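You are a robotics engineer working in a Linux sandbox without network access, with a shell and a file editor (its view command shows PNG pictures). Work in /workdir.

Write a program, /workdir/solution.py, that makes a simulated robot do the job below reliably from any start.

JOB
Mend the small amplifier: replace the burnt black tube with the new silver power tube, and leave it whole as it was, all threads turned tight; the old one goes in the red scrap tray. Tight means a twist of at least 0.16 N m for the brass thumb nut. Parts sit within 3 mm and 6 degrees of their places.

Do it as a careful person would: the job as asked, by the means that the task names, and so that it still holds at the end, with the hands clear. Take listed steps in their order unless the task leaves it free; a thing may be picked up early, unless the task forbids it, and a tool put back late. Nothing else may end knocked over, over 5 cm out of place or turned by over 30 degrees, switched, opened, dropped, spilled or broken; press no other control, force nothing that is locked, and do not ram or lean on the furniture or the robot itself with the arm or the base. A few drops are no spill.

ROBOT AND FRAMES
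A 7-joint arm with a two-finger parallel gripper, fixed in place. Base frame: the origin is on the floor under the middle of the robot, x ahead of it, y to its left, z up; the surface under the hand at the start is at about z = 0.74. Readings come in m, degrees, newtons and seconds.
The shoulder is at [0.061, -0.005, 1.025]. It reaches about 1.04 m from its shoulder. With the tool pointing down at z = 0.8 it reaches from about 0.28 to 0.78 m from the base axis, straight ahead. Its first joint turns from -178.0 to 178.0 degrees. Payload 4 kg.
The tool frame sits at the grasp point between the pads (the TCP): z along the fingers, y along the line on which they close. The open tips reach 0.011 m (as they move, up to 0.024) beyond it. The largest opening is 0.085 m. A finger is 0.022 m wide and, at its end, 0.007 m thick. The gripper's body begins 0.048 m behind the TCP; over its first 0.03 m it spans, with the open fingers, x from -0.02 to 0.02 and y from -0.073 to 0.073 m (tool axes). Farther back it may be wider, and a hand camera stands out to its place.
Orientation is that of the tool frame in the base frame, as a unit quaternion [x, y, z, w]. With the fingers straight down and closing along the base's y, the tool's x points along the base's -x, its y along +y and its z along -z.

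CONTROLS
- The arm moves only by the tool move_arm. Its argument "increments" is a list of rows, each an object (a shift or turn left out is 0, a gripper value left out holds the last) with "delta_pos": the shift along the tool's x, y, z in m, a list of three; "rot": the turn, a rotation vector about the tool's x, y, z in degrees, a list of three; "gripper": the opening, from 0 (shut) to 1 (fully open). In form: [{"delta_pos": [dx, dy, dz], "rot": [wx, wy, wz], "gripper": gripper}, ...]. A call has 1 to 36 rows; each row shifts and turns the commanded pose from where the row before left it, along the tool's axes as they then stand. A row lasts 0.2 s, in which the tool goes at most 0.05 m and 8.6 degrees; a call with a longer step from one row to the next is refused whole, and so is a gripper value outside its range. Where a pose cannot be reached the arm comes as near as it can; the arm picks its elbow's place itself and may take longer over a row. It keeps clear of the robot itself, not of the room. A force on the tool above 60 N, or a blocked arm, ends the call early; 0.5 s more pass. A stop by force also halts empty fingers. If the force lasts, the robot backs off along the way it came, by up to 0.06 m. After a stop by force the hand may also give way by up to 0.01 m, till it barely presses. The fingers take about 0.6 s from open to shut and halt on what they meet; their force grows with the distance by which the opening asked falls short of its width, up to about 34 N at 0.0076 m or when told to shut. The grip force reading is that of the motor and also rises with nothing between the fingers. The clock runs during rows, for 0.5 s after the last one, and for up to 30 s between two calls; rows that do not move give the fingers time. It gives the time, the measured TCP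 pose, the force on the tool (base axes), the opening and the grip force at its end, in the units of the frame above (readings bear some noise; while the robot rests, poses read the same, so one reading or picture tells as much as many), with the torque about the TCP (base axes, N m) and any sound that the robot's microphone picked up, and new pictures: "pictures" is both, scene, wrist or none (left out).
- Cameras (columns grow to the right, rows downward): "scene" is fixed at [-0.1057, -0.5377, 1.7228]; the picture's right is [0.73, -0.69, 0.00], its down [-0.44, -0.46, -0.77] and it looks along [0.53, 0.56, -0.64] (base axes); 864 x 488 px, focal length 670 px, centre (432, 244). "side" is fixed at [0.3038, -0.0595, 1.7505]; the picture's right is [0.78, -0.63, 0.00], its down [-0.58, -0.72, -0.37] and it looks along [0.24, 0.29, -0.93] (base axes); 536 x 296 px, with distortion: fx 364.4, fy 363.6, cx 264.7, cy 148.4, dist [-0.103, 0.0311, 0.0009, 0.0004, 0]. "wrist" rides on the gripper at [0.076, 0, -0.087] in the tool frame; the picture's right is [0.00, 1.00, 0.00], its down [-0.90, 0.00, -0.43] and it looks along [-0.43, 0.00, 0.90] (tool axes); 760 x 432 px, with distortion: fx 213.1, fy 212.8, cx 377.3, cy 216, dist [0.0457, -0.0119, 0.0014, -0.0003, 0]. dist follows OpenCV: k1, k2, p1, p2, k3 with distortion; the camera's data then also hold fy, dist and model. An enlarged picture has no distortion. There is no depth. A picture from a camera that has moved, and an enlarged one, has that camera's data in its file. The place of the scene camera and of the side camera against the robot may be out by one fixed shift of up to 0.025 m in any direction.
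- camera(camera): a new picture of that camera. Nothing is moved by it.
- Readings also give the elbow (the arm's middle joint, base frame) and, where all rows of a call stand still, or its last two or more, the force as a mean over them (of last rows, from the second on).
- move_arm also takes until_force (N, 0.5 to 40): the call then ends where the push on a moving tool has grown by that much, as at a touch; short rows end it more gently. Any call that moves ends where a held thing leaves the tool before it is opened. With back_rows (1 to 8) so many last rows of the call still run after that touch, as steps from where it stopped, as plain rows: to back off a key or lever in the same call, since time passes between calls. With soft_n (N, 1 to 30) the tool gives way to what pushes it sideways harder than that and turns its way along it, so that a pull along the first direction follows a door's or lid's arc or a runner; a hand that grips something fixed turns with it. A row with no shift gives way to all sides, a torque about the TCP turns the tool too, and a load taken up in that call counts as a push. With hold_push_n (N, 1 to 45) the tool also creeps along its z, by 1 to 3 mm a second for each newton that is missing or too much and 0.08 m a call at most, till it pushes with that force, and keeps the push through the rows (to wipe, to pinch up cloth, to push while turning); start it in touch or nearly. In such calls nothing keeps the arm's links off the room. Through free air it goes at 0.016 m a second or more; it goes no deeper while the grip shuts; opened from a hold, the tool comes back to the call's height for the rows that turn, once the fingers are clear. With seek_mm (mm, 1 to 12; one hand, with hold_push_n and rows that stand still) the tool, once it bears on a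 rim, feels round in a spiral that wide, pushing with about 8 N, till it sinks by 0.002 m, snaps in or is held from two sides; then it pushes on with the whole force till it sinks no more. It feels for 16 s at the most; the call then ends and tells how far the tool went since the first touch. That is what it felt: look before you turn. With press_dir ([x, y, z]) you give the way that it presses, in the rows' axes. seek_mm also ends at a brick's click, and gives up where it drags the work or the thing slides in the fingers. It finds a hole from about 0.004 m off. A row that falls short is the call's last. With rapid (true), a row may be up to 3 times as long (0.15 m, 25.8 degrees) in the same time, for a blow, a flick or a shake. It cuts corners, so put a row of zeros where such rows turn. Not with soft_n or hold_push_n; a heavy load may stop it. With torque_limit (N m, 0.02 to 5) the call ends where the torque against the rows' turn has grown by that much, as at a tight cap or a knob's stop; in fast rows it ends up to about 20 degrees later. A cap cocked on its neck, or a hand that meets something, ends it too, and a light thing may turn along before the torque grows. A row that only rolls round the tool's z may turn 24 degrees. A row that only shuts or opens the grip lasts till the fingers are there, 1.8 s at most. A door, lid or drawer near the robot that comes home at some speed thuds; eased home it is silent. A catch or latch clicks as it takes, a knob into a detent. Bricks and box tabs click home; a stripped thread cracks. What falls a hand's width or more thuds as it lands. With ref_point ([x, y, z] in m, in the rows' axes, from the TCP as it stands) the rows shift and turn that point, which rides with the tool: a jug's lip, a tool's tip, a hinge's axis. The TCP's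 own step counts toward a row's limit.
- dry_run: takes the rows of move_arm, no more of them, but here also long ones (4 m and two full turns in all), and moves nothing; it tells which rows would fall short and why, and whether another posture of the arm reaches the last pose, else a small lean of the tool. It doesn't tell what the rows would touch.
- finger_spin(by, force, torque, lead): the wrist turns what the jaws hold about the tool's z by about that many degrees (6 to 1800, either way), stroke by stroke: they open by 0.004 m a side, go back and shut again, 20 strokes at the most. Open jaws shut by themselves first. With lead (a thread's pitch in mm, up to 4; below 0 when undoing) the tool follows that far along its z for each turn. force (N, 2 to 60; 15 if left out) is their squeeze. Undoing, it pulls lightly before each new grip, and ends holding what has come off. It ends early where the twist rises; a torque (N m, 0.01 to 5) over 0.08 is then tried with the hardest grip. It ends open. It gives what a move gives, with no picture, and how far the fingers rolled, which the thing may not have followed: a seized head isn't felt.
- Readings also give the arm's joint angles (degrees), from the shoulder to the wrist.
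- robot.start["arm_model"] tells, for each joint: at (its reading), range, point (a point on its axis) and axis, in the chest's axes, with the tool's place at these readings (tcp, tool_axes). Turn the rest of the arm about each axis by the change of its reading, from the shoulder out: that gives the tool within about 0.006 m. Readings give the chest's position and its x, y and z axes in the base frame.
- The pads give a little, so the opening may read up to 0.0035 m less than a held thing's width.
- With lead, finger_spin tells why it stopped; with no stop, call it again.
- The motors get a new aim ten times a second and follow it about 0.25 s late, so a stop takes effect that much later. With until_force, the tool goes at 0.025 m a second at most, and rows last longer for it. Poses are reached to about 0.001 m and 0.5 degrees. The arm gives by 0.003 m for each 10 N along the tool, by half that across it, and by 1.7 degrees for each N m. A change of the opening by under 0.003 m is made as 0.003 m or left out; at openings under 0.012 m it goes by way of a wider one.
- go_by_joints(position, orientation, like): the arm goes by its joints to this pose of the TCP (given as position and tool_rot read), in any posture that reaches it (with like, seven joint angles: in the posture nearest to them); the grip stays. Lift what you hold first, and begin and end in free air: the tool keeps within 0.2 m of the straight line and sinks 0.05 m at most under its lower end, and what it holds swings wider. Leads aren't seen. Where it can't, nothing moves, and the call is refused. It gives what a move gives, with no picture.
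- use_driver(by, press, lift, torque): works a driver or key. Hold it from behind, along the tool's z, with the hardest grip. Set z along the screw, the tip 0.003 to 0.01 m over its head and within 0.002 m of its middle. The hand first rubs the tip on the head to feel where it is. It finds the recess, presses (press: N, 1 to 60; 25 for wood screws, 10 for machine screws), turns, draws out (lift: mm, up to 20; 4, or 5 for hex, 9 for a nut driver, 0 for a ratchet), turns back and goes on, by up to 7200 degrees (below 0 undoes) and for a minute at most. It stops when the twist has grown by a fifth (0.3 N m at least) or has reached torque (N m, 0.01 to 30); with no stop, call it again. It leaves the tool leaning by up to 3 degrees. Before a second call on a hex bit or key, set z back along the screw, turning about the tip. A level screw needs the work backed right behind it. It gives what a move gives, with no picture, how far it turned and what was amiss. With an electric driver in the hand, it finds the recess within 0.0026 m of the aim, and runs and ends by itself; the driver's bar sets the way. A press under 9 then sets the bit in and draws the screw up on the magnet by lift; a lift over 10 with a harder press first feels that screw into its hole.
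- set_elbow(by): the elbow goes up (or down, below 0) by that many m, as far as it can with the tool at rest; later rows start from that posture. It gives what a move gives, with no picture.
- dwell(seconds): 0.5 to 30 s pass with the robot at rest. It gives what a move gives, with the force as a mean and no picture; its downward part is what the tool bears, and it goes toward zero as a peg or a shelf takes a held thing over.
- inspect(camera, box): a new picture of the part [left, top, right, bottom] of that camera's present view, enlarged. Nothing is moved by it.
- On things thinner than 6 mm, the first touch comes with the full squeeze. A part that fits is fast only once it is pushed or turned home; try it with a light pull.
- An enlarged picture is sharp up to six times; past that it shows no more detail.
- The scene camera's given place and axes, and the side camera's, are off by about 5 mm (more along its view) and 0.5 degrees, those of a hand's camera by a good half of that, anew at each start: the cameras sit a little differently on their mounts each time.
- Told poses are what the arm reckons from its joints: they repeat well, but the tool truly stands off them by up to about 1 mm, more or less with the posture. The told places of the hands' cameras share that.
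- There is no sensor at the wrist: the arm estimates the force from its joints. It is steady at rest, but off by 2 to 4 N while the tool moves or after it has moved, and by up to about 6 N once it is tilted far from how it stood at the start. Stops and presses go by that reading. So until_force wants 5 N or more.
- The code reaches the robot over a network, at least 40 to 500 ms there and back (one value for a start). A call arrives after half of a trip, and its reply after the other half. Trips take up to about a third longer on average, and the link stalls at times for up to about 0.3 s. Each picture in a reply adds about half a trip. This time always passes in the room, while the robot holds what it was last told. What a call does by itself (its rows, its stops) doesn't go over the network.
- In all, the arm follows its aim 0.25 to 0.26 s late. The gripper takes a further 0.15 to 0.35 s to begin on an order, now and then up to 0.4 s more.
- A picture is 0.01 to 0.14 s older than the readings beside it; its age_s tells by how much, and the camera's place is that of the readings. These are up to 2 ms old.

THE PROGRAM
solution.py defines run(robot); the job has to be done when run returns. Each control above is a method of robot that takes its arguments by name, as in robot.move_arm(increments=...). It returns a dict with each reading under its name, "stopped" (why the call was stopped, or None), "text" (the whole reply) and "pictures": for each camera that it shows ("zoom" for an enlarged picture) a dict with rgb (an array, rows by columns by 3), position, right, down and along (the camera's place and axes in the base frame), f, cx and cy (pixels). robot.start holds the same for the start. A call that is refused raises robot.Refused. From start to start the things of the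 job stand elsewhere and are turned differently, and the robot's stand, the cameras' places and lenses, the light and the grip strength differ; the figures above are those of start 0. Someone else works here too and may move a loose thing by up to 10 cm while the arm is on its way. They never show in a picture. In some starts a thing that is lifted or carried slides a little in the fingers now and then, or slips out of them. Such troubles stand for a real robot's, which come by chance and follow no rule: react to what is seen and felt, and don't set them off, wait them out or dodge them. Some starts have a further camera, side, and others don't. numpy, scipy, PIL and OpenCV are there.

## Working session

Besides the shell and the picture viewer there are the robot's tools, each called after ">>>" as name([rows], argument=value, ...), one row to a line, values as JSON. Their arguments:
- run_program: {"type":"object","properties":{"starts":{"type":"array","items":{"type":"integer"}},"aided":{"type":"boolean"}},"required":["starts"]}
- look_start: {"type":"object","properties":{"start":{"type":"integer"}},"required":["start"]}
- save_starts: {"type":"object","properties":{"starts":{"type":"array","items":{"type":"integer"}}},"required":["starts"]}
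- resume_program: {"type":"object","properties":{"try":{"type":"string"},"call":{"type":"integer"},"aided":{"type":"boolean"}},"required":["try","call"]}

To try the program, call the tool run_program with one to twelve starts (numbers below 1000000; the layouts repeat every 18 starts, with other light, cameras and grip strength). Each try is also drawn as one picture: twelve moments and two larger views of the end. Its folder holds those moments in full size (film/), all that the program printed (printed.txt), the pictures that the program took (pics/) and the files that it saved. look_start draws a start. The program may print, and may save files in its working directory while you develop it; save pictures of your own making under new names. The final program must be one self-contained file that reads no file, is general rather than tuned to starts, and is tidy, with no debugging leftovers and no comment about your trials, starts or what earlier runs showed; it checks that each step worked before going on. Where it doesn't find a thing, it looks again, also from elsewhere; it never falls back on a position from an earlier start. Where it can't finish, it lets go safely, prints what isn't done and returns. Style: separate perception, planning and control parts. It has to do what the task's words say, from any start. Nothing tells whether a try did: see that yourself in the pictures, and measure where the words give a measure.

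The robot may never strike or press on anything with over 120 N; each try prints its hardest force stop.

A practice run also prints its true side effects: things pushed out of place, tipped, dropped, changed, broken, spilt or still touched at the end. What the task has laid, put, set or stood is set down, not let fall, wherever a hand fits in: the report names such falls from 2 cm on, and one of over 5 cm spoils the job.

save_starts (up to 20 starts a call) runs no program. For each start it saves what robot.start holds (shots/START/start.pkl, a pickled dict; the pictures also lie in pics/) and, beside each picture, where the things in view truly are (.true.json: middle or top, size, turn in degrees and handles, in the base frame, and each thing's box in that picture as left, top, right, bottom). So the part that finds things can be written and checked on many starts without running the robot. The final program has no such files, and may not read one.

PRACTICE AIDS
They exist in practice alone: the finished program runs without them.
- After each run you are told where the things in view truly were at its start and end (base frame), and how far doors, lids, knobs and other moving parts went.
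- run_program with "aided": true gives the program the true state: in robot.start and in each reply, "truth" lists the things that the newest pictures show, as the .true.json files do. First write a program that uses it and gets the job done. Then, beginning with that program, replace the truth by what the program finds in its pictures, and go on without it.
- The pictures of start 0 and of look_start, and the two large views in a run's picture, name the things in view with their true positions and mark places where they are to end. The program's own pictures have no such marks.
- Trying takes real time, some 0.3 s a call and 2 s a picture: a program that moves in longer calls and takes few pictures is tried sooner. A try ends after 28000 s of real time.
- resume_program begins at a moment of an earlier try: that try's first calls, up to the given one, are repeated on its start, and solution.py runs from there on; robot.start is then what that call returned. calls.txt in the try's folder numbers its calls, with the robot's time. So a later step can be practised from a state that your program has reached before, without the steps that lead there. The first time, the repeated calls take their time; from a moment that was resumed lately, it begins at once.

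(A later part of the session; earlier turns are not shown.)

```bash
cd /workdir; cat src/20_vision.py src/25_sight.py
```

```text
# ======================================================================================
# Perception: finding shapes in pictures
# ======================================================================================

def edge_field(image, blur=1.0):
    """Per pixel the edge's direction as a doubled-angle vector, of length near 1 on a clear edge."""
    level = cv2.GaussianBlur(np.log(image + 15.0), (0, 0), blur)
    level += 1.5 * (level - level.mean(axis=2, keepdims=True))
    gx, gy = cv2.Sobel(level, -1, 1, 0), cv2.Sobel(level, -1, 0, 1)
    xx, yy, xy = (gx * gx).sum(axis=2), (gy * gy).sum(axis=2), (gx * gy).sum(axis=2)
    floor = 4.0 * np.median(xx + yy) + 0.02
    return np.dstack([xx - yy, 2 * xy]) / (xx + yy + floor)[..., None]


def colour_map(image, colour):
    """Per pixel how much it has a colour, from 0 to 1."""
    level = np.log(cv2.GaussianBlur(image, (0, 0), 1.0) + 6.0)
    a, b = level[..., 0] - level[..., 1], level[..., 1] - level[..., 2]
    hue, saturation = COLOURS[colour]
    off = wrap(np.degrees(np.arctan2(b, a)) - hue)
    return np.exp(-(off / 22.0) ** 4) * np.clip(2.0 * np.hypot(a, b) / saturation - 1.0, 0, 1)


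class Picture:
    """A picture with its camera. For the hand camera, mount corrects the told pose."""

    def __init__(self, data, mount=np.eye(4), opening=None):
        self.image = np.asarray(data['rgb'], np.float32)
        axes = Rotation.from_matrix(np.array([data['right'], data['down'], data['along']]).T).as_matrix()
        self.told = pose_of(data['position'], axes)
        self.pose = self.told @ mount
        self.focal = np.array([data['f'], data.get('fy', data['f'])])
        self.centre = np.array([data['cx'], data['cy']])
        self.dist = data.get('dist')
        self.size = np.array(self.image.shape[1::-1])
        self.clear = np.zeros(self.image.shape[:2], np.uint8)
        self.clear[3:-3, 3:-3] = 1
        self.cache = {}
        if opening is not None:
            tool = self.told @ np.linalg.inv(CAMERA)
            for part in hand_parts(opening)[0]:
                hull = cv2.convexHull(self.project(carry(tool, prism(*part))).round().astype(np.int32))
                cv2.fillConvexPoly(self.clear, hull, 0)

    def project(self, points, pose=None):
        pose = self.pose if pose is None else pose
        local = (points - pose[:3, 3]) @ pose[:3, :3]
        flat = np.clip(local[..., :2] / np.maximum(local[..., 2:], 1e-3), -20, 20)
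        if self.dist is not None:
            k1, k2, p1, p2, k3 = self.dist
            x, y = flat[..., 0], flat[..., 1]
            r2 = np.minimum(x * x + y * y, 4.5)
            gain = 1 + r2 * (k1 + r2 * (k2 + r2 * k3))
            flat = np.stack([x * gain + 2 * p1 * x * y + p2 * (r2 + 2 * x * x),
                             y * gain + p1 * (r2 + 2 * y * y) + 2 * p2 * x * y], -1)
        return flat * self.focal + self.centre

    def scale(self, point):
        """Pixels per metre at a point."""
        return self.focal[0] / max((point - self.pose[:3, 3]) @ self.pose[:3, 2], 1e-3)

    def sample(self, layer, pixels):
        """The values of a layer at pixels, and whether these are in plain view."""
        at = np.clip(np.rint(pixels), 0, self.size - 1).astype(int)
        return layer[at[..., 1], at[..., 0]], self.clear[at[..., 1], at[..., 0]] > 0

    def layer(self, kind, spread=0.0):
        """The edge field or a colour map, made once."""
        key = kind, round(spread)
        if key not in self.cache:
            if kind == 'edges':
                self.cache[key] = edge_field(self.image, 1.0 + 0.7 * key[1])
            else:
                self.cache[key] = colour_map(self.image, kind)
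        return self.cache[key]

    def outline(self, shape, pose):
        return shape.outline(spot(np.linalg.inv(pose), *self.pose[:3, 3]))

    def trace(self, edges, poses):
        """Pixels and unit normals of edge points."""
        pixels = self.project(carry(poses, edges[:, :3]))
        along = self.project(carry(poses, edges[:, :3] + 1e-4 * edges[:, 3:])) - pixels
        along /= np.linalg.norm(along, axis=-1, keepdims=True) + 1e-12
        return pixels, along[..., ::-1] * (-1, 1)

    def top_view(self, middle, reach, cell):
        """The level plane through middle as a square picture (columns along x, rows along y)."""
        steps = np.arange(-round(reach / cell), round(reach / cell) + 1) * cell
        points = np.stack(np.broadcast_arrays(steps[None, :], steps[:, None], 0.0), -1) + middle
        pixels = self.project(points).astype(np.float32)
        image = cv2.GaussianBlur(self.image, (0, 0), max(0.4 * cell * self.scale(middle), 0.3))
        return (cv2.remap(image, pixels, None, cv2.INTER_LINEAR, borderMode=cv2.BORDER_REPLICATE),
                cv2.remap(self.clear, pixels, None, cv2.INTER_NEAREST).astype(np.float32), points)


def likeness(picture, shape, poses, spread=0.0):
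    """How well a shape shows at each of some similar poses: about 1 for clear edges all round."""
    pixels, normals = picture.trace(picture.outline(shape, poses[len(poses) // 2]), poses)
    field, seen = picture.sample(picture.layer('edges', spread), pixels)
    nx, ny = normals[..., 0], normals[..., 1]
    support = seen * (field[..., 0] * (nx * nx - ny * ny) + field[..., 1] * 2 * nx * ny)
    score = support.sum(-1) / np.maximum(seen.sum(-1), 0.6 * seen.shape[-1])
    for colour, *places in shape.patches:
        for sign, points in zip((1, -1), places):
            values, seen = picture.sample(picture.layer(colour), picture.project(carry(poses, points)))
            score += sign * 0.5 / len(shape.patches) * (values * seen).sum(-1) / np.maximum(seen.sum(-1), 1)
    return score


def sweep(picture, shape, pose, spans, gap):
    """The best pose on a grid around a guess; spans are its half widths, gap its step as a length."""
    lever = np.abs(picture.outline(shape, pose)[:, :3]).max()
    gaps = [gap] * 3 + [np.degrees(gap / lever)] * 3
    grids = [np.linspace(-span, span, 2 * int(np.ceil(span / step)) + 1) for span, step in zip(spans, gaps)]
    poses = pose @ motion(np.stack(np.meshgrid(*grids, indexing='ij'), -1).reshape(-1, 6))
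    spread = min(0.6 * gap * picture.scale(pose[:3, 3]), 5.0)
    chunks = np.array_split(poses, len(poses) // 2000 + 1)
    return poses[np.concatenate([likeness(picture, shape, chunk, spread) for chunk in chunks]).argmax()]


def scan(picture, shape, middle, reach, cell=0.0015, count=3):
    """The likeliest poses of a shape that lies level anywhere within reach of middle."""
    eye = picture.pose[:3, 3] - middle

    def flattened(points, turn):
        points = carry(turn, points)
        return eye[:2] + (points[:, :2] - eye[:2]) * (eye[2] / (eye[2] - points[:, 2:]))

    stencils = []
    colours = sorted({patch[0] for patch in shape.patches})
    for yaw in np.arange(0, shape.period or 1, 5):
        turn = frame(yaw=yaw)
        edges = shape.outline(eye @ turn[:3, :3])
        at = flattened(edges[:, :3], turn)
        along = flattened(edges[:, :3] + 1e-4 * edges[:, 3:], turn) - at
        angle = 2 * np.arctan2(along[:, 1], along[:, 0])
        marks = [(at, 0, -np.cos(angle)), (at, 1, -np.sin(angle))]
        for colour, *places in shape.patches:
            marks += [(flattened(points, turn), 2 + colours.index(colour), sign * 0.5 / len(shape.patches))
                      for sign, points in zip((1, -1), places)]
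        stencils.append((yaw, marks))
    half = int(max(np.abs(mark[0]).max() for _, marks in stencils for mark in marks) / cell) + 1
    image, clear, points = picture.top_view(middle, reach + half * cell, cell)
    layers = np.dstack([edge_field(image)] + [colour_map(image, colour) for colour in colours]) * clear[..., None]
    scores = []
    for _, marks in stencils:
        kernel = np.zeros((2 * half + 1, 2 * half + 1, layers.shape[2]), np.float32)
        for at, channel, weight in marks:
            columns, rows = np.rint(at / cell).astype(int).T + half
            np.add.at(kernel[..., channel], (rows, columns), weight / len(at))
        scores.append(cv2.matchTemplate(layers, kernel, cv2.TM_CCORR))
    best, which, poses = np.max(scores, axis=0), np.argmax(scores, axis=0), []
    for _ in range(count):
        row, column = np.unravel_index(best.argmax(), best.shape)
        poses.append(frame(points[row + half, column + half], stencils[which[row, column]][0]))
        cv2.circle(best, (int(column), int(row)), int(0.012 / cell), -1, -1)
    return poses


def nearest_edges(picture, pixels, normals, window):
    """For each pixel the distance along its normal to the likeliest edge, and a weight for it."""
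    offsets = np.arange(-window - 1.5, window + 1.51, 0.5)
    sideways = normals[:, None, None, ::-1] * (-1, 1) * np.array([-1.5, 0, 1.5])[:, None]
    at = pixels[:, None, None] + offsets[:, None, None] * normals[:, None, None] + sideways
    at = at.reshape(len(pixels), -1, 2).astype(np.float32)
    profile = cv2.remap(picture.image, at, None, cv2.INTER_LINEAR, borderMode=cv2.BORDER_REPLICATE)
    profile = profile.reshape(len(pixels), len(offsets), 3, 3).mean(axis=2)
    change = profile[:, 4:] + profile[:, 3:-1] - profile[:, 1:-3] - profile[:, :-4]
    change = np.linalg.norm(change + 1.5 * (change - change.mean(axis=2, keepdims=True)), axis=2)
    contrast = change / (profile[:, 2:-2].mean(axis=2) + 30.0)
    peaks = (change[:, 1:-1] >= change[:, :-2]) & (change[:, 1:-1] >= change[:, 2:])
    clarity = contrast[:, 1:-1] / (contrast[:, 1:-1] + 0.4)
    best = (peaks * clarity * np.exp(-(offsets[3:-3] / window) ** 2)).argmax(axis=1)
    rows = np.arange(len(pixels))
    before, peak, after = (change[rows, best + k] for k in range(3))
    offset = offsets[3:-3][best] + 0.25 * (before - after) / np.minimum(before - 2 * peak + after, -1e-6)
    return np.clip(offset, -window, window), (peaks * clarity)[rows, best] * picture.sample(picture.clear, pixels)[1]


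def refine(picture, shape, pose, freedom, slack=0.0015):
    """Draw a shape's outline onto the picture's edges; freedom is how far each coordinate may stray."""
    freedom = np.array(freedom, float)
    free, step = np.flatnonzero(freedom), np.zeros(6)
    probes = np.diag([1e-4] * 3 + [0.1] * 3)[free]
    widest = np.clip(slack * picture.scale(pose[:3, 3]), 3.0, 14.0)
    for window in np.geomspace(widest, 2.0, 7):
        current = pose @ motion(step)
        edges = picture.outline(shape, current)
        pixels, normals = picture.trace(edges, current)
        offsets, weights = nearest_edges(picture, pixels, normals, window)
        moved = picture.project(carry(pose @ motion(step + probes), edges[:, :3]))
        slopes = ((moved - pixels) * normals).sum(-1).T / probes.sum(axis=1) * freedom[free]
        change = np.zeros(len(free))
        for _ in range(4):
            trust = weights / (1 + ((offsets - slopes @ change) / (0.35 * window)) ** 2)
            change = np.linalg.solve(slopes.T @ (trust[:, None] * slopes) + np.eye(len(free)),
                                     slopes.T @ (trust * offsets) - step[free] / freedom[free])
        step[free] += change * freedom[free]
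    return pose @ motion(step)


def rate(picture, shape, pose):
    return float(likeness(picture, shape, pose[None])[0])


def find_board(pictures):
    """The amplifier's frame, roughly, from the blue board with its paler surround; and how sure that is."""
    cell, middle = 0.006, np.array([0.45, 0.0, BOARD_LEVEL])
    blue, seen = 0.0, 0.0
    for picture in pictures:
        image, clear, points = picture.top_view(middle, 1.1, cell)
        level = np.log(image + 6.0)
        tint = level[..., 2] - level[..., 0]
        weight = clear * (image.mean(axis=2) > 45) * (np.abs(level[..., 0] - level[..., 1]) < 0.25)
        tint -= np.percentile(tint[weight > 0], 70) if weight.any() else 0.0
        blue, seen = blue + weight * np.clip(tint / 0.12 + 0.7, -1, 1) - 0.5 * (clear - weight), seen + clear
    blue = (blue / np.maximum(seen, 1)).astype(np.float32)
    half = int(0.4 / cell)
    steps = np.arange(-half, half + 1) * cell
    grid = np.stack(np.broadcast_arrays(steps[None, :], steps[:, None], 0.0), -1)
    centres = points[half:-half, half:-half]
    best = (-1.0, None)
    for yaw in np.arange(-120, 121, 3):
        x, y, _ = np.moveaxis(grid @ frame(yaw=yaw)[:3, :3], -1, 0)
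        outside = np.maximum(np.abs(x - np.mean(BOARD_X)) - np.ptp(BOARD_X) / 2, np.abs(y - np.mean(BOARD_Y)) - np.ptp(BOARD_Y) / 2)
        inner, outer = (outside < 0) & ((x < -0.06) | (np.abs(y) > 0.12)), (outside > 0) & (outside < 0.04)
        score = cv2.matchTemplate(blue, (inner / inner.sum() - outer / outer.sum()).astype(np.float32), cv2.TM_CCORR)
        score[centres @ frame(yaw=yaw)[:3, 0] < 0.25] = -1
        at = np.unravel_index(score.argmax(), score.shape)
        if score[at] > best[0]:
            best = (float(score[at]), frame(centres[at], yaw))
    return best[1], best[0]


LYING = (0.01, 0.01, 0.0008, 0, 0, 5)        # how far a fit may stray: a thing that lies level,
LOOSE = (0.005, 0.005, 0.005, 5, 5, 5)       # one of unknown height and tilt,
HELD = (0.002, 0.001, 0.0007, 0.5, 1.0, 1.0)  # and one that has kept its place in the fingers
SURE = 0.5                                   # the likeness from which a shape counts as found


def best_fit(picture, shape, guesses, freedom, slack=0.002):
    """The best of the fits from several guesses, and its likeness."""
    if not shape.period:
        freedom = (*freedom[:5], 0)
    fits = [refine(picture, shape, guess, freedom, slack) for guess in guesses]
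    return max(((fit, rate(picture, shape, fit)) for fit in fits), key=lambda found: found[1])


def find_near(picture, shape, pose, reach=0.008, freedom=LYING):
    """A shape close to where it is expected."""
    spans = (reach, reach, 0, 0, 0, 600 * reach if shape.period else 0)
    return best_fit(picture, shape, [sweep(picture, shape, pose, spans, max(reach / 8, 0.0005))], freedom)


def find_around(picture, shape, middles, reach, allowed=lambda pose: True):
    """A shape lying level around any of some points; None if there is no place for it."""
    guesses = [pose for middle in middles for pose in scan(picture, shape, middle, reach) if allowed(pose)]
    return best_fit(picture, shape, guesses, LYING, 0.003) if guesses else (None, 0.0)


def find_in_fingers(picture, shape, pose):
    """A held shape: where it was if that fits about as well, else wherever it has slid between the pads."""
    kept, kept_score = best_fit(picture, shape, [pose], HELD)
    slid = sweep(picture, shape, pose, (0.014, 0, 0.014, 0, 24, 0), 0.0015)
    slid, slid_score = best_fit(picture, shape, [slid, kept], (0.005, 0.001, 0.005, 0.5, 8, 1))
    return (slid, slid_score) if slid_score > kept_score + 0.06 else (kept, kept_score)


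def calibrate(sightings, amplifier):
    """The hand camera's mounting error and the amplifier's frame, from nuts seen in many pictures.

    A sighting is a picture, a nut's place in the amplifier's frame and the pixel of its middle.
    """
    spread = np.array([0.003] * 3 + [0.4] * 3 + [0.05, 0.05, 0.001, 10.0])

    def unpack(values):
        values = values * spread
        return motion(values[:6]), amplifier @ frame(values[6:9], values[9])

    def misses(values):
        mount, pose = unpack(values)
        return np.array([(picture.project(spot(pose, *place), picture.told @ mount) - pixel) / picture.scale(spot(pose, *place))
                         for picture, place, pixel in sightings])

    def costs(values):
        return np.r_[misses(values).ravel() / 0.0003, values]

    values = least_squares(costs, np.zeros(10), loss='soft_l1', f_scale=2.0, diff_step=1e-4).x
    return (*unpack(values), float(np.median(np.linalg.norm(misses(values), axis=1))))


def glass_brightness(picture, tube):
    """How bright the glass of a tube looks."""
    toward = spot(np.linalg.inv(tube), *picture.pose[:3, 3])
    angle = np.degrees(np.arctan2(toward[2], toward[1]))
    points = np.vstack([arc(0.013, 7, (0, 0, x), angle - 40, angle + 40)[:, [2, 0, 1]] for x in np.linspace(0.025, 0.06, 8)])
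    return float(np.median(picture.sample(picture.image, picture.project(carry(tube, points)))[0]))
```

```bash
cd /workdir; cat src/30_planning.py src/40_control.py
```

```text
# ======================================================================================
# Planning
# ======================================================================================

class Thing:
    """A loose thing. pose is None while its place is unknown; width is what the fingers read on it."""

    def __init__(self, name, shape, width=None):
        self.name, self.shape, self.width = name, shape, width
        self.pose = None
        self.skin = shape.skin()


class Kinematics:
    """The arm with its elbow up."""

    def __init__(self, start):
        model = start['arm_model']
        self.zero, self.limits = np.array(model['at']), np.array(model['range'])
        self.points, self.axes = np.array(model['point']), np.array(model['axis'])
        self.tool = pose_of(model['tcp'], Rotation.from_matrix(np.array(model['tool_axes']).T).as_matrix())
        self.chest = pose_of(start['chest position'], np.array(start['chest axes']).T)
        self.shoulder = spot(self.chest, *self.points[0, :2], self.points[1, 2])
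        self.wrist = np.linalg.norm(self.points[5] - self.tool[:3, 3])
        self.span = np.linalg.norm(self.points[3] - self.points[1]) + np.linalg.norm(self.points[5] - self.points[3])

    def forward(self, joints):
        pose, points, axes = self.chest, [], []
        for point, axis, angle in zip(self.points, self.axes, np.radians(joints - self.zero)):
            points.append(spot(pose, *point))
            axes.append(pose[:3, :3] @ axis)
            turn = cv2.Rodrigues(axis * angle)[0]
            pose = pose @ pose_of(point - turn @ point, turn)
        return pose @ self.tool, np.array(points), np.array(axes)

    def bearing(self, point):
        return np.degrees(np.arctan2(*(point - self.shoulder)[1::-1]))

    def heading(self, pose):
        """A pose's heading, unwrapped so that the last joint stays inside its range."""
        bearing = self.bearing(pose[:3, 3])
        return bearing + (stance_of(pose)[0] - bearing) % 360.0 - 360.0

    def slack(self, pose):
        """How much farther the wrist could be from the shoulder."""
        return self.span - np.linalg.norm(spot(pose, 0, 0, -self.wrist) - self.shoulder)

    def within_span(self, pose):
        return self.slack(pose) > 0.01

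    def solve(self, pose):
        """Joint angles for a pose, or None where it is out of comfortable reach."""
        if not self.within_span(pose):
            return None
        bearing = self.bearing(spot(pose, 0, 0, -self.wrist))
        joints = np.array([bearing, 35, 0, 75, 0, 70, 180 + self.heading(pose) - bearing])
        for _ in range(40):
            reached, points, axes = self.forward(joints)
            error = np.r_[pose[:3, 3] - reached[:3, 3], 0.3 * cv2.Rodrigues(pose[:3, :3] @ reached[:3, :3].T)[0].ravel()]
            jacobian = np.vstack([np.cross(axes, reached[:3, 3] - points).T, 0.3 * axes.T])[:, [0, 1, 3, 4, 5, 6]]
            change = np.linalg.solve(jacobian.T @ jacobian + 1e-5 * np.eye(6), jacobian.T @ error)
            joints += np.insert(np.degrees(change) * min(1.0, 0.4 / (np.abs(change).max() + 1e-9)), 2, 0.0)
            if np.linalg.norm(error) < 2e-4:
                room = np.minimum(joints - self.limits[:, 0], self.limits[:, 1] - joints)
                return joints if (room > (5, 5, 5, 5, 20, 5, 20)).all() else None
        return None


@functools.lru_cache(maxsize=64)
def hand_skin(opening):
    front, back = hand_parts(opening)
    return np.vstack([prism(*part, 0.007) for part in front] + [prism(*part, 0.02) for part in back])


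def block(x, y, top):
    """An upright block from ranges of x and y: its middle, axes, half sizes and top."""
    return np.array([np.mean(x), np.mean(y)]), np.eye(2), np.array([np.ptp(x), np.ptp(y)]) / 2, top


def post(y, radius, top):
    return block((-radius, radius), (y - radius, y + radius), top)


# The amplifier without its loose parts, and what is kept clear beyond the board's edges.
FIXED_BLOCKS = (
    [block((-0.046, 0.105), (-0.115, 0.115), CHASSIS_TOP), block((-0.061, -0.04), (-0.02, 0.07), 0.038),
     block((0.058, 0.1), (-0.014, 0.102), 0.107), block((0.05, 0.06), (0.035, 0.095), 0.098),
     block((0.058, 0.1), (-0.094, -0.036), 0.097), block((0.05, 0.06), (-0.087, -0.043), 0.09)]
    + [post(y, radius, top) for y in (-STUD_Y, STUD_Y) for radius, top in ((0.005, 0.128), (0.003, STUD_TOP))]
    + [block((-0.16, 0.2), (0.275, 0.45), 0.1), block((-0.5, 0.5), (0.45, 0.8), 0.5), block((-0.2, 0.3), (-0.7, -0.31), 0.04)]
    + [block((0.17 + 0.55 * z, 0.5), (-0.25, 0.21), z + 0.03) for z in np.arange(0, 0.27, 0.03)])
# The cage keeps out of the lanes in which the hand leans to pull a tube, the nuts out of the cage's corner.
KEPT_FREE = {CAGE: [block((-0.06, 0.06), (-0.3, 0.3), 0.2)], NUT: [block((-0.18, -0.1), (0.08, 0.26), 0.2)]}


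class Layout:
    """The amplifier's frame and the loose things, as a height map for the hand and its load."""

    def __init__(self, kinematics):
        self.kinematics, self.amplifier, self.things = kinematics, None, []

    def at(self, x, y, z, yaw=0.0, pitch=0.0):
        return self.amplifier @ frame((x, y, z), yaw, pitch)

    def tool_at(self, x, y, z, heading, lean=0.0):
        return self.amplifier @ tool_pose((x, y, z), heading, lean)

    def local(self, pose):
        return np.linalg.inv(self.amplifier) @ pose

    def blocks(self, without=None, only=None):
        blocks = [] if only else list(FIXED_BLOCKS)
        for thing in [only] if only else self.things:
            if thing.pose is None or thing is without:
                continue
            pose = self.local(thing.pose)
            points = carry(pose, corners(*thing.shape.bounds))
            axes = frame(yaw=yaw_of(pose) if abs(pose[2, 0]) < 0.7 else 0.0)[:2, :2]
            flat = points[:, :2] @ axes
            middle, half, top = axes @ (flat.max(axis=0) + flat.min(axis=0)) / 2, np.ptp(flat, axis=0) / 2, points[:, 2].max()
            if thing.shape is TRAY:
                for side in np.vstack([np.eye(2), -np.eye(2)]):
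                    blocks.append((middle + axes @ (side * (half - 0.0015)), axes, np.where(side, 0.0015, half), top))
            else:
                blocks.append((middle, axes, half, top))
        return blocks

    def lift(self, pose, points, margin, blocks):
        """How far points that ride with a pose have to rise to be clear of all blocks by a margin (0 if they are)."""
        points = carry(self.local(pose), points)
        points, lift = points[points[:, 2].argsort()], 0.0
        for middle, axes, half, top in blocks:
            low = points[:np.searchsorted(points[:, 2], top + margin - lift)]
            over = (np.abs((low[:, :2] - middle) @ axes) < half + margin).all(axis=1)
            if over.any():
                lift = top + margin - low[over.argmax(), 2]
        return lift

    def fits(self, pose, points, margin, blocks):
        """Whether the hand can come down to a pose from above."""
        kinematics = self.kinematics
        return (kinematics.within_span(raised(pose, 0.03)) and self.lift(pose, points, margin, blocks) <= 0
                and kinematics.solve(pose) is not None)

    def path(self, start, end, points, blocks, margin=0.014):
        """Poses from start to end: straight up, across at the least safe height, straight down."""
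        stances = np.array([(self.kinematics.heading(pose), stance_of(pose)[1]) for pose in (start, end)])
        count = int(max(np.linalg.norm((end - start)[:2, 3]) / 0.015, np.ptp(stances, axis=0).max() / 5)) + 1
        poses = [tool_pose((1 - share) * start[:3, 3] + share * end[:3, 3], *((1 - share) * stances[0] + share * stances[1]))
                 for share in np.linspace(0, 1, count + 1)]
        floor = [block((-2, 2), (-2, 2), 0.0)]
        needed = np.array([pose[2, 3] + self.lift(pose, points, margin, blocks + floor) for pose in poses])
        needed = np.pad(needed, 2, mode='edge')
        needed = np.max([needed[k:k + len(poses)] for k in range(5)], axis=0)
        needed[[0, -1]] = np.maximum(needed[[0, -1]], (start[2, 3], end[2, 3]))
        heights = np.minimum(np.maximum.accumulate(needed), np.maximum.accumulate(needed[::-1])[::-1])
        for order in (slice(None), slice(None, None, -1)):
            ramp = 0.012 * np.arange(len(poses))
            heights[order] = np.maximum.accumulate(heights[order] + ramp) - ramp
        heights[[0, -1]] = np.maximum(heights[[0, -1]], needed[[0, -1]])
        across = [raised(pose, height - pose[2, 3]) for pose, height in zip(poses, heights)]
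        return [raised(start, heights[0] - start[2, 3]), *across[1:-1], raised(end, heights[-1] - end[2, 3]), end]

    def within_reach(self, pose):
        """A viewpoint, drawn toward the robot as far as needed."""
        inward = -pose[:3, 3] * (1, 1, 0) / np.linalg.norm(pose[:2, 3])
        return next(moved for moved in (shifted(pose, inward * k * 0.01) for k in itertools.count())
                    if self.kinematics.within_span(moved))

    def places(self, wish, yaws):
        """Spots and turns all over the board, those nearest to a wished (x, y) first."""
        spots = itertools.product(np.arange(BOARD_X[0] + 0.03, BOARD_X[1], 0.02), np.arange(BOARD_Y[0] + 0.03, BOARD_Y[1], 0.02), enumerate(yaws))
        return [(x, y, yaw) for x, y, (_, yaw) in sorted(spots, key=lambda s: np.hypot(s[0] - wish[0], s[1] - wish[1]) + 0.01 * s[2][0])]

    def parking(self, thing, grip, wish, yaws, next_grasp=None):
        """A free place on the board for a held thing, from which next_grasp can take it again."""
        blocks = self.blocks(without=thing)
        hand, outline = hand_skin(round(thing.width + 0.02, 3)), corners(*thing.shape.bounds)
        for margin in (0.013, 0.006):
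            for x, y, yaw in self.places(wish, yaws):
                pose = self.at(x, y, thing.shape.rest, yaw)
                extent = carry(self.local(pose), outline)[:, :2]
                if (extent < np.array([BOARD_X[0], BOARD_Y[0]]) + 0.008).any() or (extent > np.array([BOARD_X[1], BOARD_Y[1]]) - 0.008).any():
                    continue
                if self.lift(pose, thing.skin, margin, blocks + KEPT_FREE.get(thing.shape, [])):
                    continue
                grasps = [np.linalg.inv(grip)] + ([] if next_grasp is None else [next_grasp])
                if all(self.fits(pose @ grasp, hand, 0.7 * margin, blocks) for grasp in grasps):
                    return pose
        raise Trouble(f'there is no room on the board for the {thing.name}')

    def grasp(self, thing, grasps):
        """The first of some grasps (tool poses in the thing's frame) that has room, and the opening for it."""
        blocks = self.blocks(without=thing)
        for spare, margin in ((0.016, 0.004), (0.011, 0.002), (0.007, 0.0005)):
            opening = round(thing.width + spare, 3)
            for grasp in grasps:
                if self.fits(thing.pose @ grasp, hand_skin(opening), margin, blocks):
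                    return grasp, opening
        return None, None

    def socket_place(self, tube, grip, side, opening):
        """A tube's pose in a socket, turned so that the leaning hand has room and is well within reach."""
        blocks, best = self.blocks(without=tube), []
        for swing in range(-25, 26, 5):
            pose = self.at(0, side * SOCKET_Y, SOCKET_TOP, swing - 90 * side, -90)
            tool = pose @ np.linalg.inv(grip)
            margin = next((m for m in (0.005, 0.003, 0.001) if self.fits(tool, hand_skin(opening), m, blocks)), None)
            if margin and self.kinematics.within_span(raised(tool, 0.11)):
                best.append((abs(swing) - 4000 * margin + 1000 * max(0.05 - self.kinematics.slack(tool), 0), swing, pose))
        return min(best)[2] if best else None

    def tray_place(self, tube, grip, tray):
        """A pose for the held tube on the tray's floor, as nearly level and lengthwise as the hand allows."""
        blocks, walls = self.blocks(without=tray), self.blocks(only=tray)
        hand = hand_skin(round(tube.width + 0.005, 3))
        options = itertools.product((0, 180), range(-32, 33, 8), range(-24, 17, 8), (0, -0.005, 0.005), (0, -0.006, 0.006))
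        options = sorted(options, key=lambda o: abs(o[1]) + 1.5 * abs(o[2] + 4) + 1000 * (abs(o[3]) + abs(o[4])))
        for margin in (0.008, 0.003):
            for end, swing, tilt, along, across in options:
                pose = tray.pose @ frame((along, across, 0), end + swing, tilt) @ frame(((SPIGOT - TUBE_LENGTH) / 2, 0, 0))
                pose = raised(pose, tray.pose[2, 3] - 0.026 - carry(pose, tube.skin)[:, 2].min())
                tool = pose @ np.linalg.inv(grip)
                if (self.kinematics.within_span(tool) and not self.lift(pose, tube.skin, margin / 2, walls)
                        and not self.lift(tool, hand, margin / 8, walls) and self.fits(tool, hand, margin, blocks)):
                    return pose
        raise Trouble('the hand does not fit into the scrap tray')

    def in_view(self, eye, point, thing):
        """Whether nothing that is known hides a point."""
        ray = np.linspace(point + 0.004 * UP, eye, 80)
        return not self.lift(np.eye(4), ray, 0.0, self.blocks(without=thing))


def from_above(height, headings):
    return [tool_pose((0, 0, height), heading) for heading in headings]


def on_tube(along, heading, lean, depth):
    """A tube between the finger tips, its axis by depth beyond the TCP."""
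    return tool_pose((along, 0, 0), heading, lean) @ frame((0, 0, -depth))


# Grasps are tool poses in the thing's frame, the best first.
NUT_GRASP_HEIGHT = 0.0145
GRASPS = {NUT: from_above(NUT_GRASP_HEIGHT, (-90, 90, 180, -135, 135, -45, 45, 0)),
          CAGE: from_above(0.0, (0, 180)),
          KEEPER: from_above(0.017, (0, 180)),
          TUBE: [on_tube(along, heading, lean, 0.013 + abs(lean) / 10000)
                 for lean in (0, 15, -15, 30) for along in (0.032, 0.044, 0.026) for heading in (0, 180)]}
SOCKET_GRASP = on_tube(TUBE_GRIP, 0, 35, 0.016)     # clears the stud when the tube stands in its socket


# ======================================================================================
# Control
# ======================================================================================

class Arm:
    """Moves the hand through poses. aim is where the hand was last sent, pose where it is."""

    def __init__(self, robot):
        self.robot = robot
        self.read(robot.start)
        self.aim = self.pose

    def read(self, reply):
        self.pose = pose_of(reply['position'], Rotation.from_quat(reply['tool_rot']).as_matrix())
        self.opening, self.joints = reply['gripper_width'], np.array(reply['joint angles'])
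        self.force, self.stopped = np.array(reply['force']), reply['stopped']

    def follow(self, poses, pace=0.035, turn=8.0, **options):
        """Go through poses, or set the opening where a number stands among them. False if stopped early."""
        rows, aims = [], [self.aim]
        for target in poses:
            if np.isscalar(target):
                rows.append({'gripper': float(np.clip(target / FULL_OPENING, 0, 1))})
                aims.append(aims[-1])
                continue
            start, step = aims[-1], step_between(aims[-1], target)
            count = max(1, int(np.ceil(max(np.linalg.norm(step[:3]) / pace, np.linalg.norm(step[3:]) / turn) - 1e-6)))
            for index in range(1, count + 1):
                aims.append(start @ motion(step * index / count))
                row = step_between(*aims[-2:])
                rows.append({'delta_pos': row[:3].tolist(), 'rot': row[3:].tolist()})
        for chunk in np.array_split(np.arange(len(rows)), (len(rows) + 35) // 36):
            self.read(self.robot.move_arm(increments=[rows[index] for index in chunk], **options))
            if self.stopped:
                self.aim = self.pose
                return False
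        self.aim = aims[-1]
        return True

    def move(self, poses, **options):
        """Like follow, in free air: a stop is trouble."""
        if not self.follow(poses, **options):
            raise Trouble(f'the arm was stopped: {self.stopped}')

    def set_opening(self, opening):
        self.follow([opening])

    def correct(self, target, pace=0.01):
        """Go to a target from where the hand really is, which takes out what friction has left."""
        self.aim = self.pose
        self.move([target], pace=pace)

    def home_in(self, target, points, tolerance=0.0003):
        """Sink the last millimetres to a target until points (tool frame) are sideways on their marks."""
        for height in itertools.islice(itertools.cycle((0.0045, 0.003, 0.0015, 0.0)), 12):
            self.correct(raised(target, height))
            miss = np.linalg.norm((carry(self.pose, points) - carry(target, points))[:, :2], axis=1).max()
            if height < 0.002 and miss < tolerance:
                break

    def feel(self, distance, force, pace=0.002):
        """Go straight up by distance (down, if below 0) until the push grows by force. True if it did."""
        start = self.aim
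        if self.follow([raised(start, distance)], pace=pace, until_force=force):
            return False
        self.aim = raised(start, self.pose[2, 3] - start[2, 3])
        return True

    def go_by_joints(self, pose, joints):
        quaternion = Rotation.from_matrix(pose[:3, :3]).as_quat()
        self.read(self.robot.go_by_joints(position=pose[:3, 3].tolist(), orientation=quaternion.tolist(), like=joints.tolist()))
        self.aim = self.pose

    def raise_elbow(self):
        if abs(self.joints[2]) > 30:
            self.read(self.robot.set_elbow(by=0.3))
            self.aim = self.pose

    def spin_tight(self, torque):
        """Turn the nut between the fingers until it resists with torque. True if it did."""
        self.read(self.robot.finger_spin(by=540, force=30, torque=torque, lead=PITCH * 1000))
        self.aim = self.pose
        return 'torque asked' in str(self.stopped)


class Camera:
    """Takes pictures with the hand camera."""

    def __init__(self, robot, arm):
        self.robot, self.arm, self.mount = robot, arm, np.eye(4)
        self.lens = Picture(robot.start['pictures']['wrist'])

    def wide(self):
        return Picture(self.robot.camera(camera='wrist')['pictures']['wrist'], self.mount, self.arm.opening)

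    def close(self, points, border=0.012):
        """An enlarged picture of some points with a border around them."""
        pose = self.arm.pose @ CAMERA @ self.mount
        around = (points[:, None] + border * np.vstack([np.eye(3)[:2], -np.eye(3)[:2]])).reshape(-1, 3)
        pixels = np.clip(self.lens.project(around, pose), 0, self.lens.size)
        half = self.lens.size / 2 * np.clip((np.ptp(pixels, axis=0) / self.lens.size).max(), 1 / 6, 1)
        middle = np.clip((pixels.min(axis=0) + pixels.max(axis=0)) / 2, half, self.lens.size - half)
        box = np.rint(np.r_[middle - half, middle + half]).astype(int).tolist()
        return Picture(self.robot.inspect(camera='wrist', box=box)['pictures']['zoom'], self.mount, self.arm.opening)

    def of(self, shape, pose, border=0.012):
        return self.close(carry(pose, shape.outline(UP)[:, :3]), border)
```

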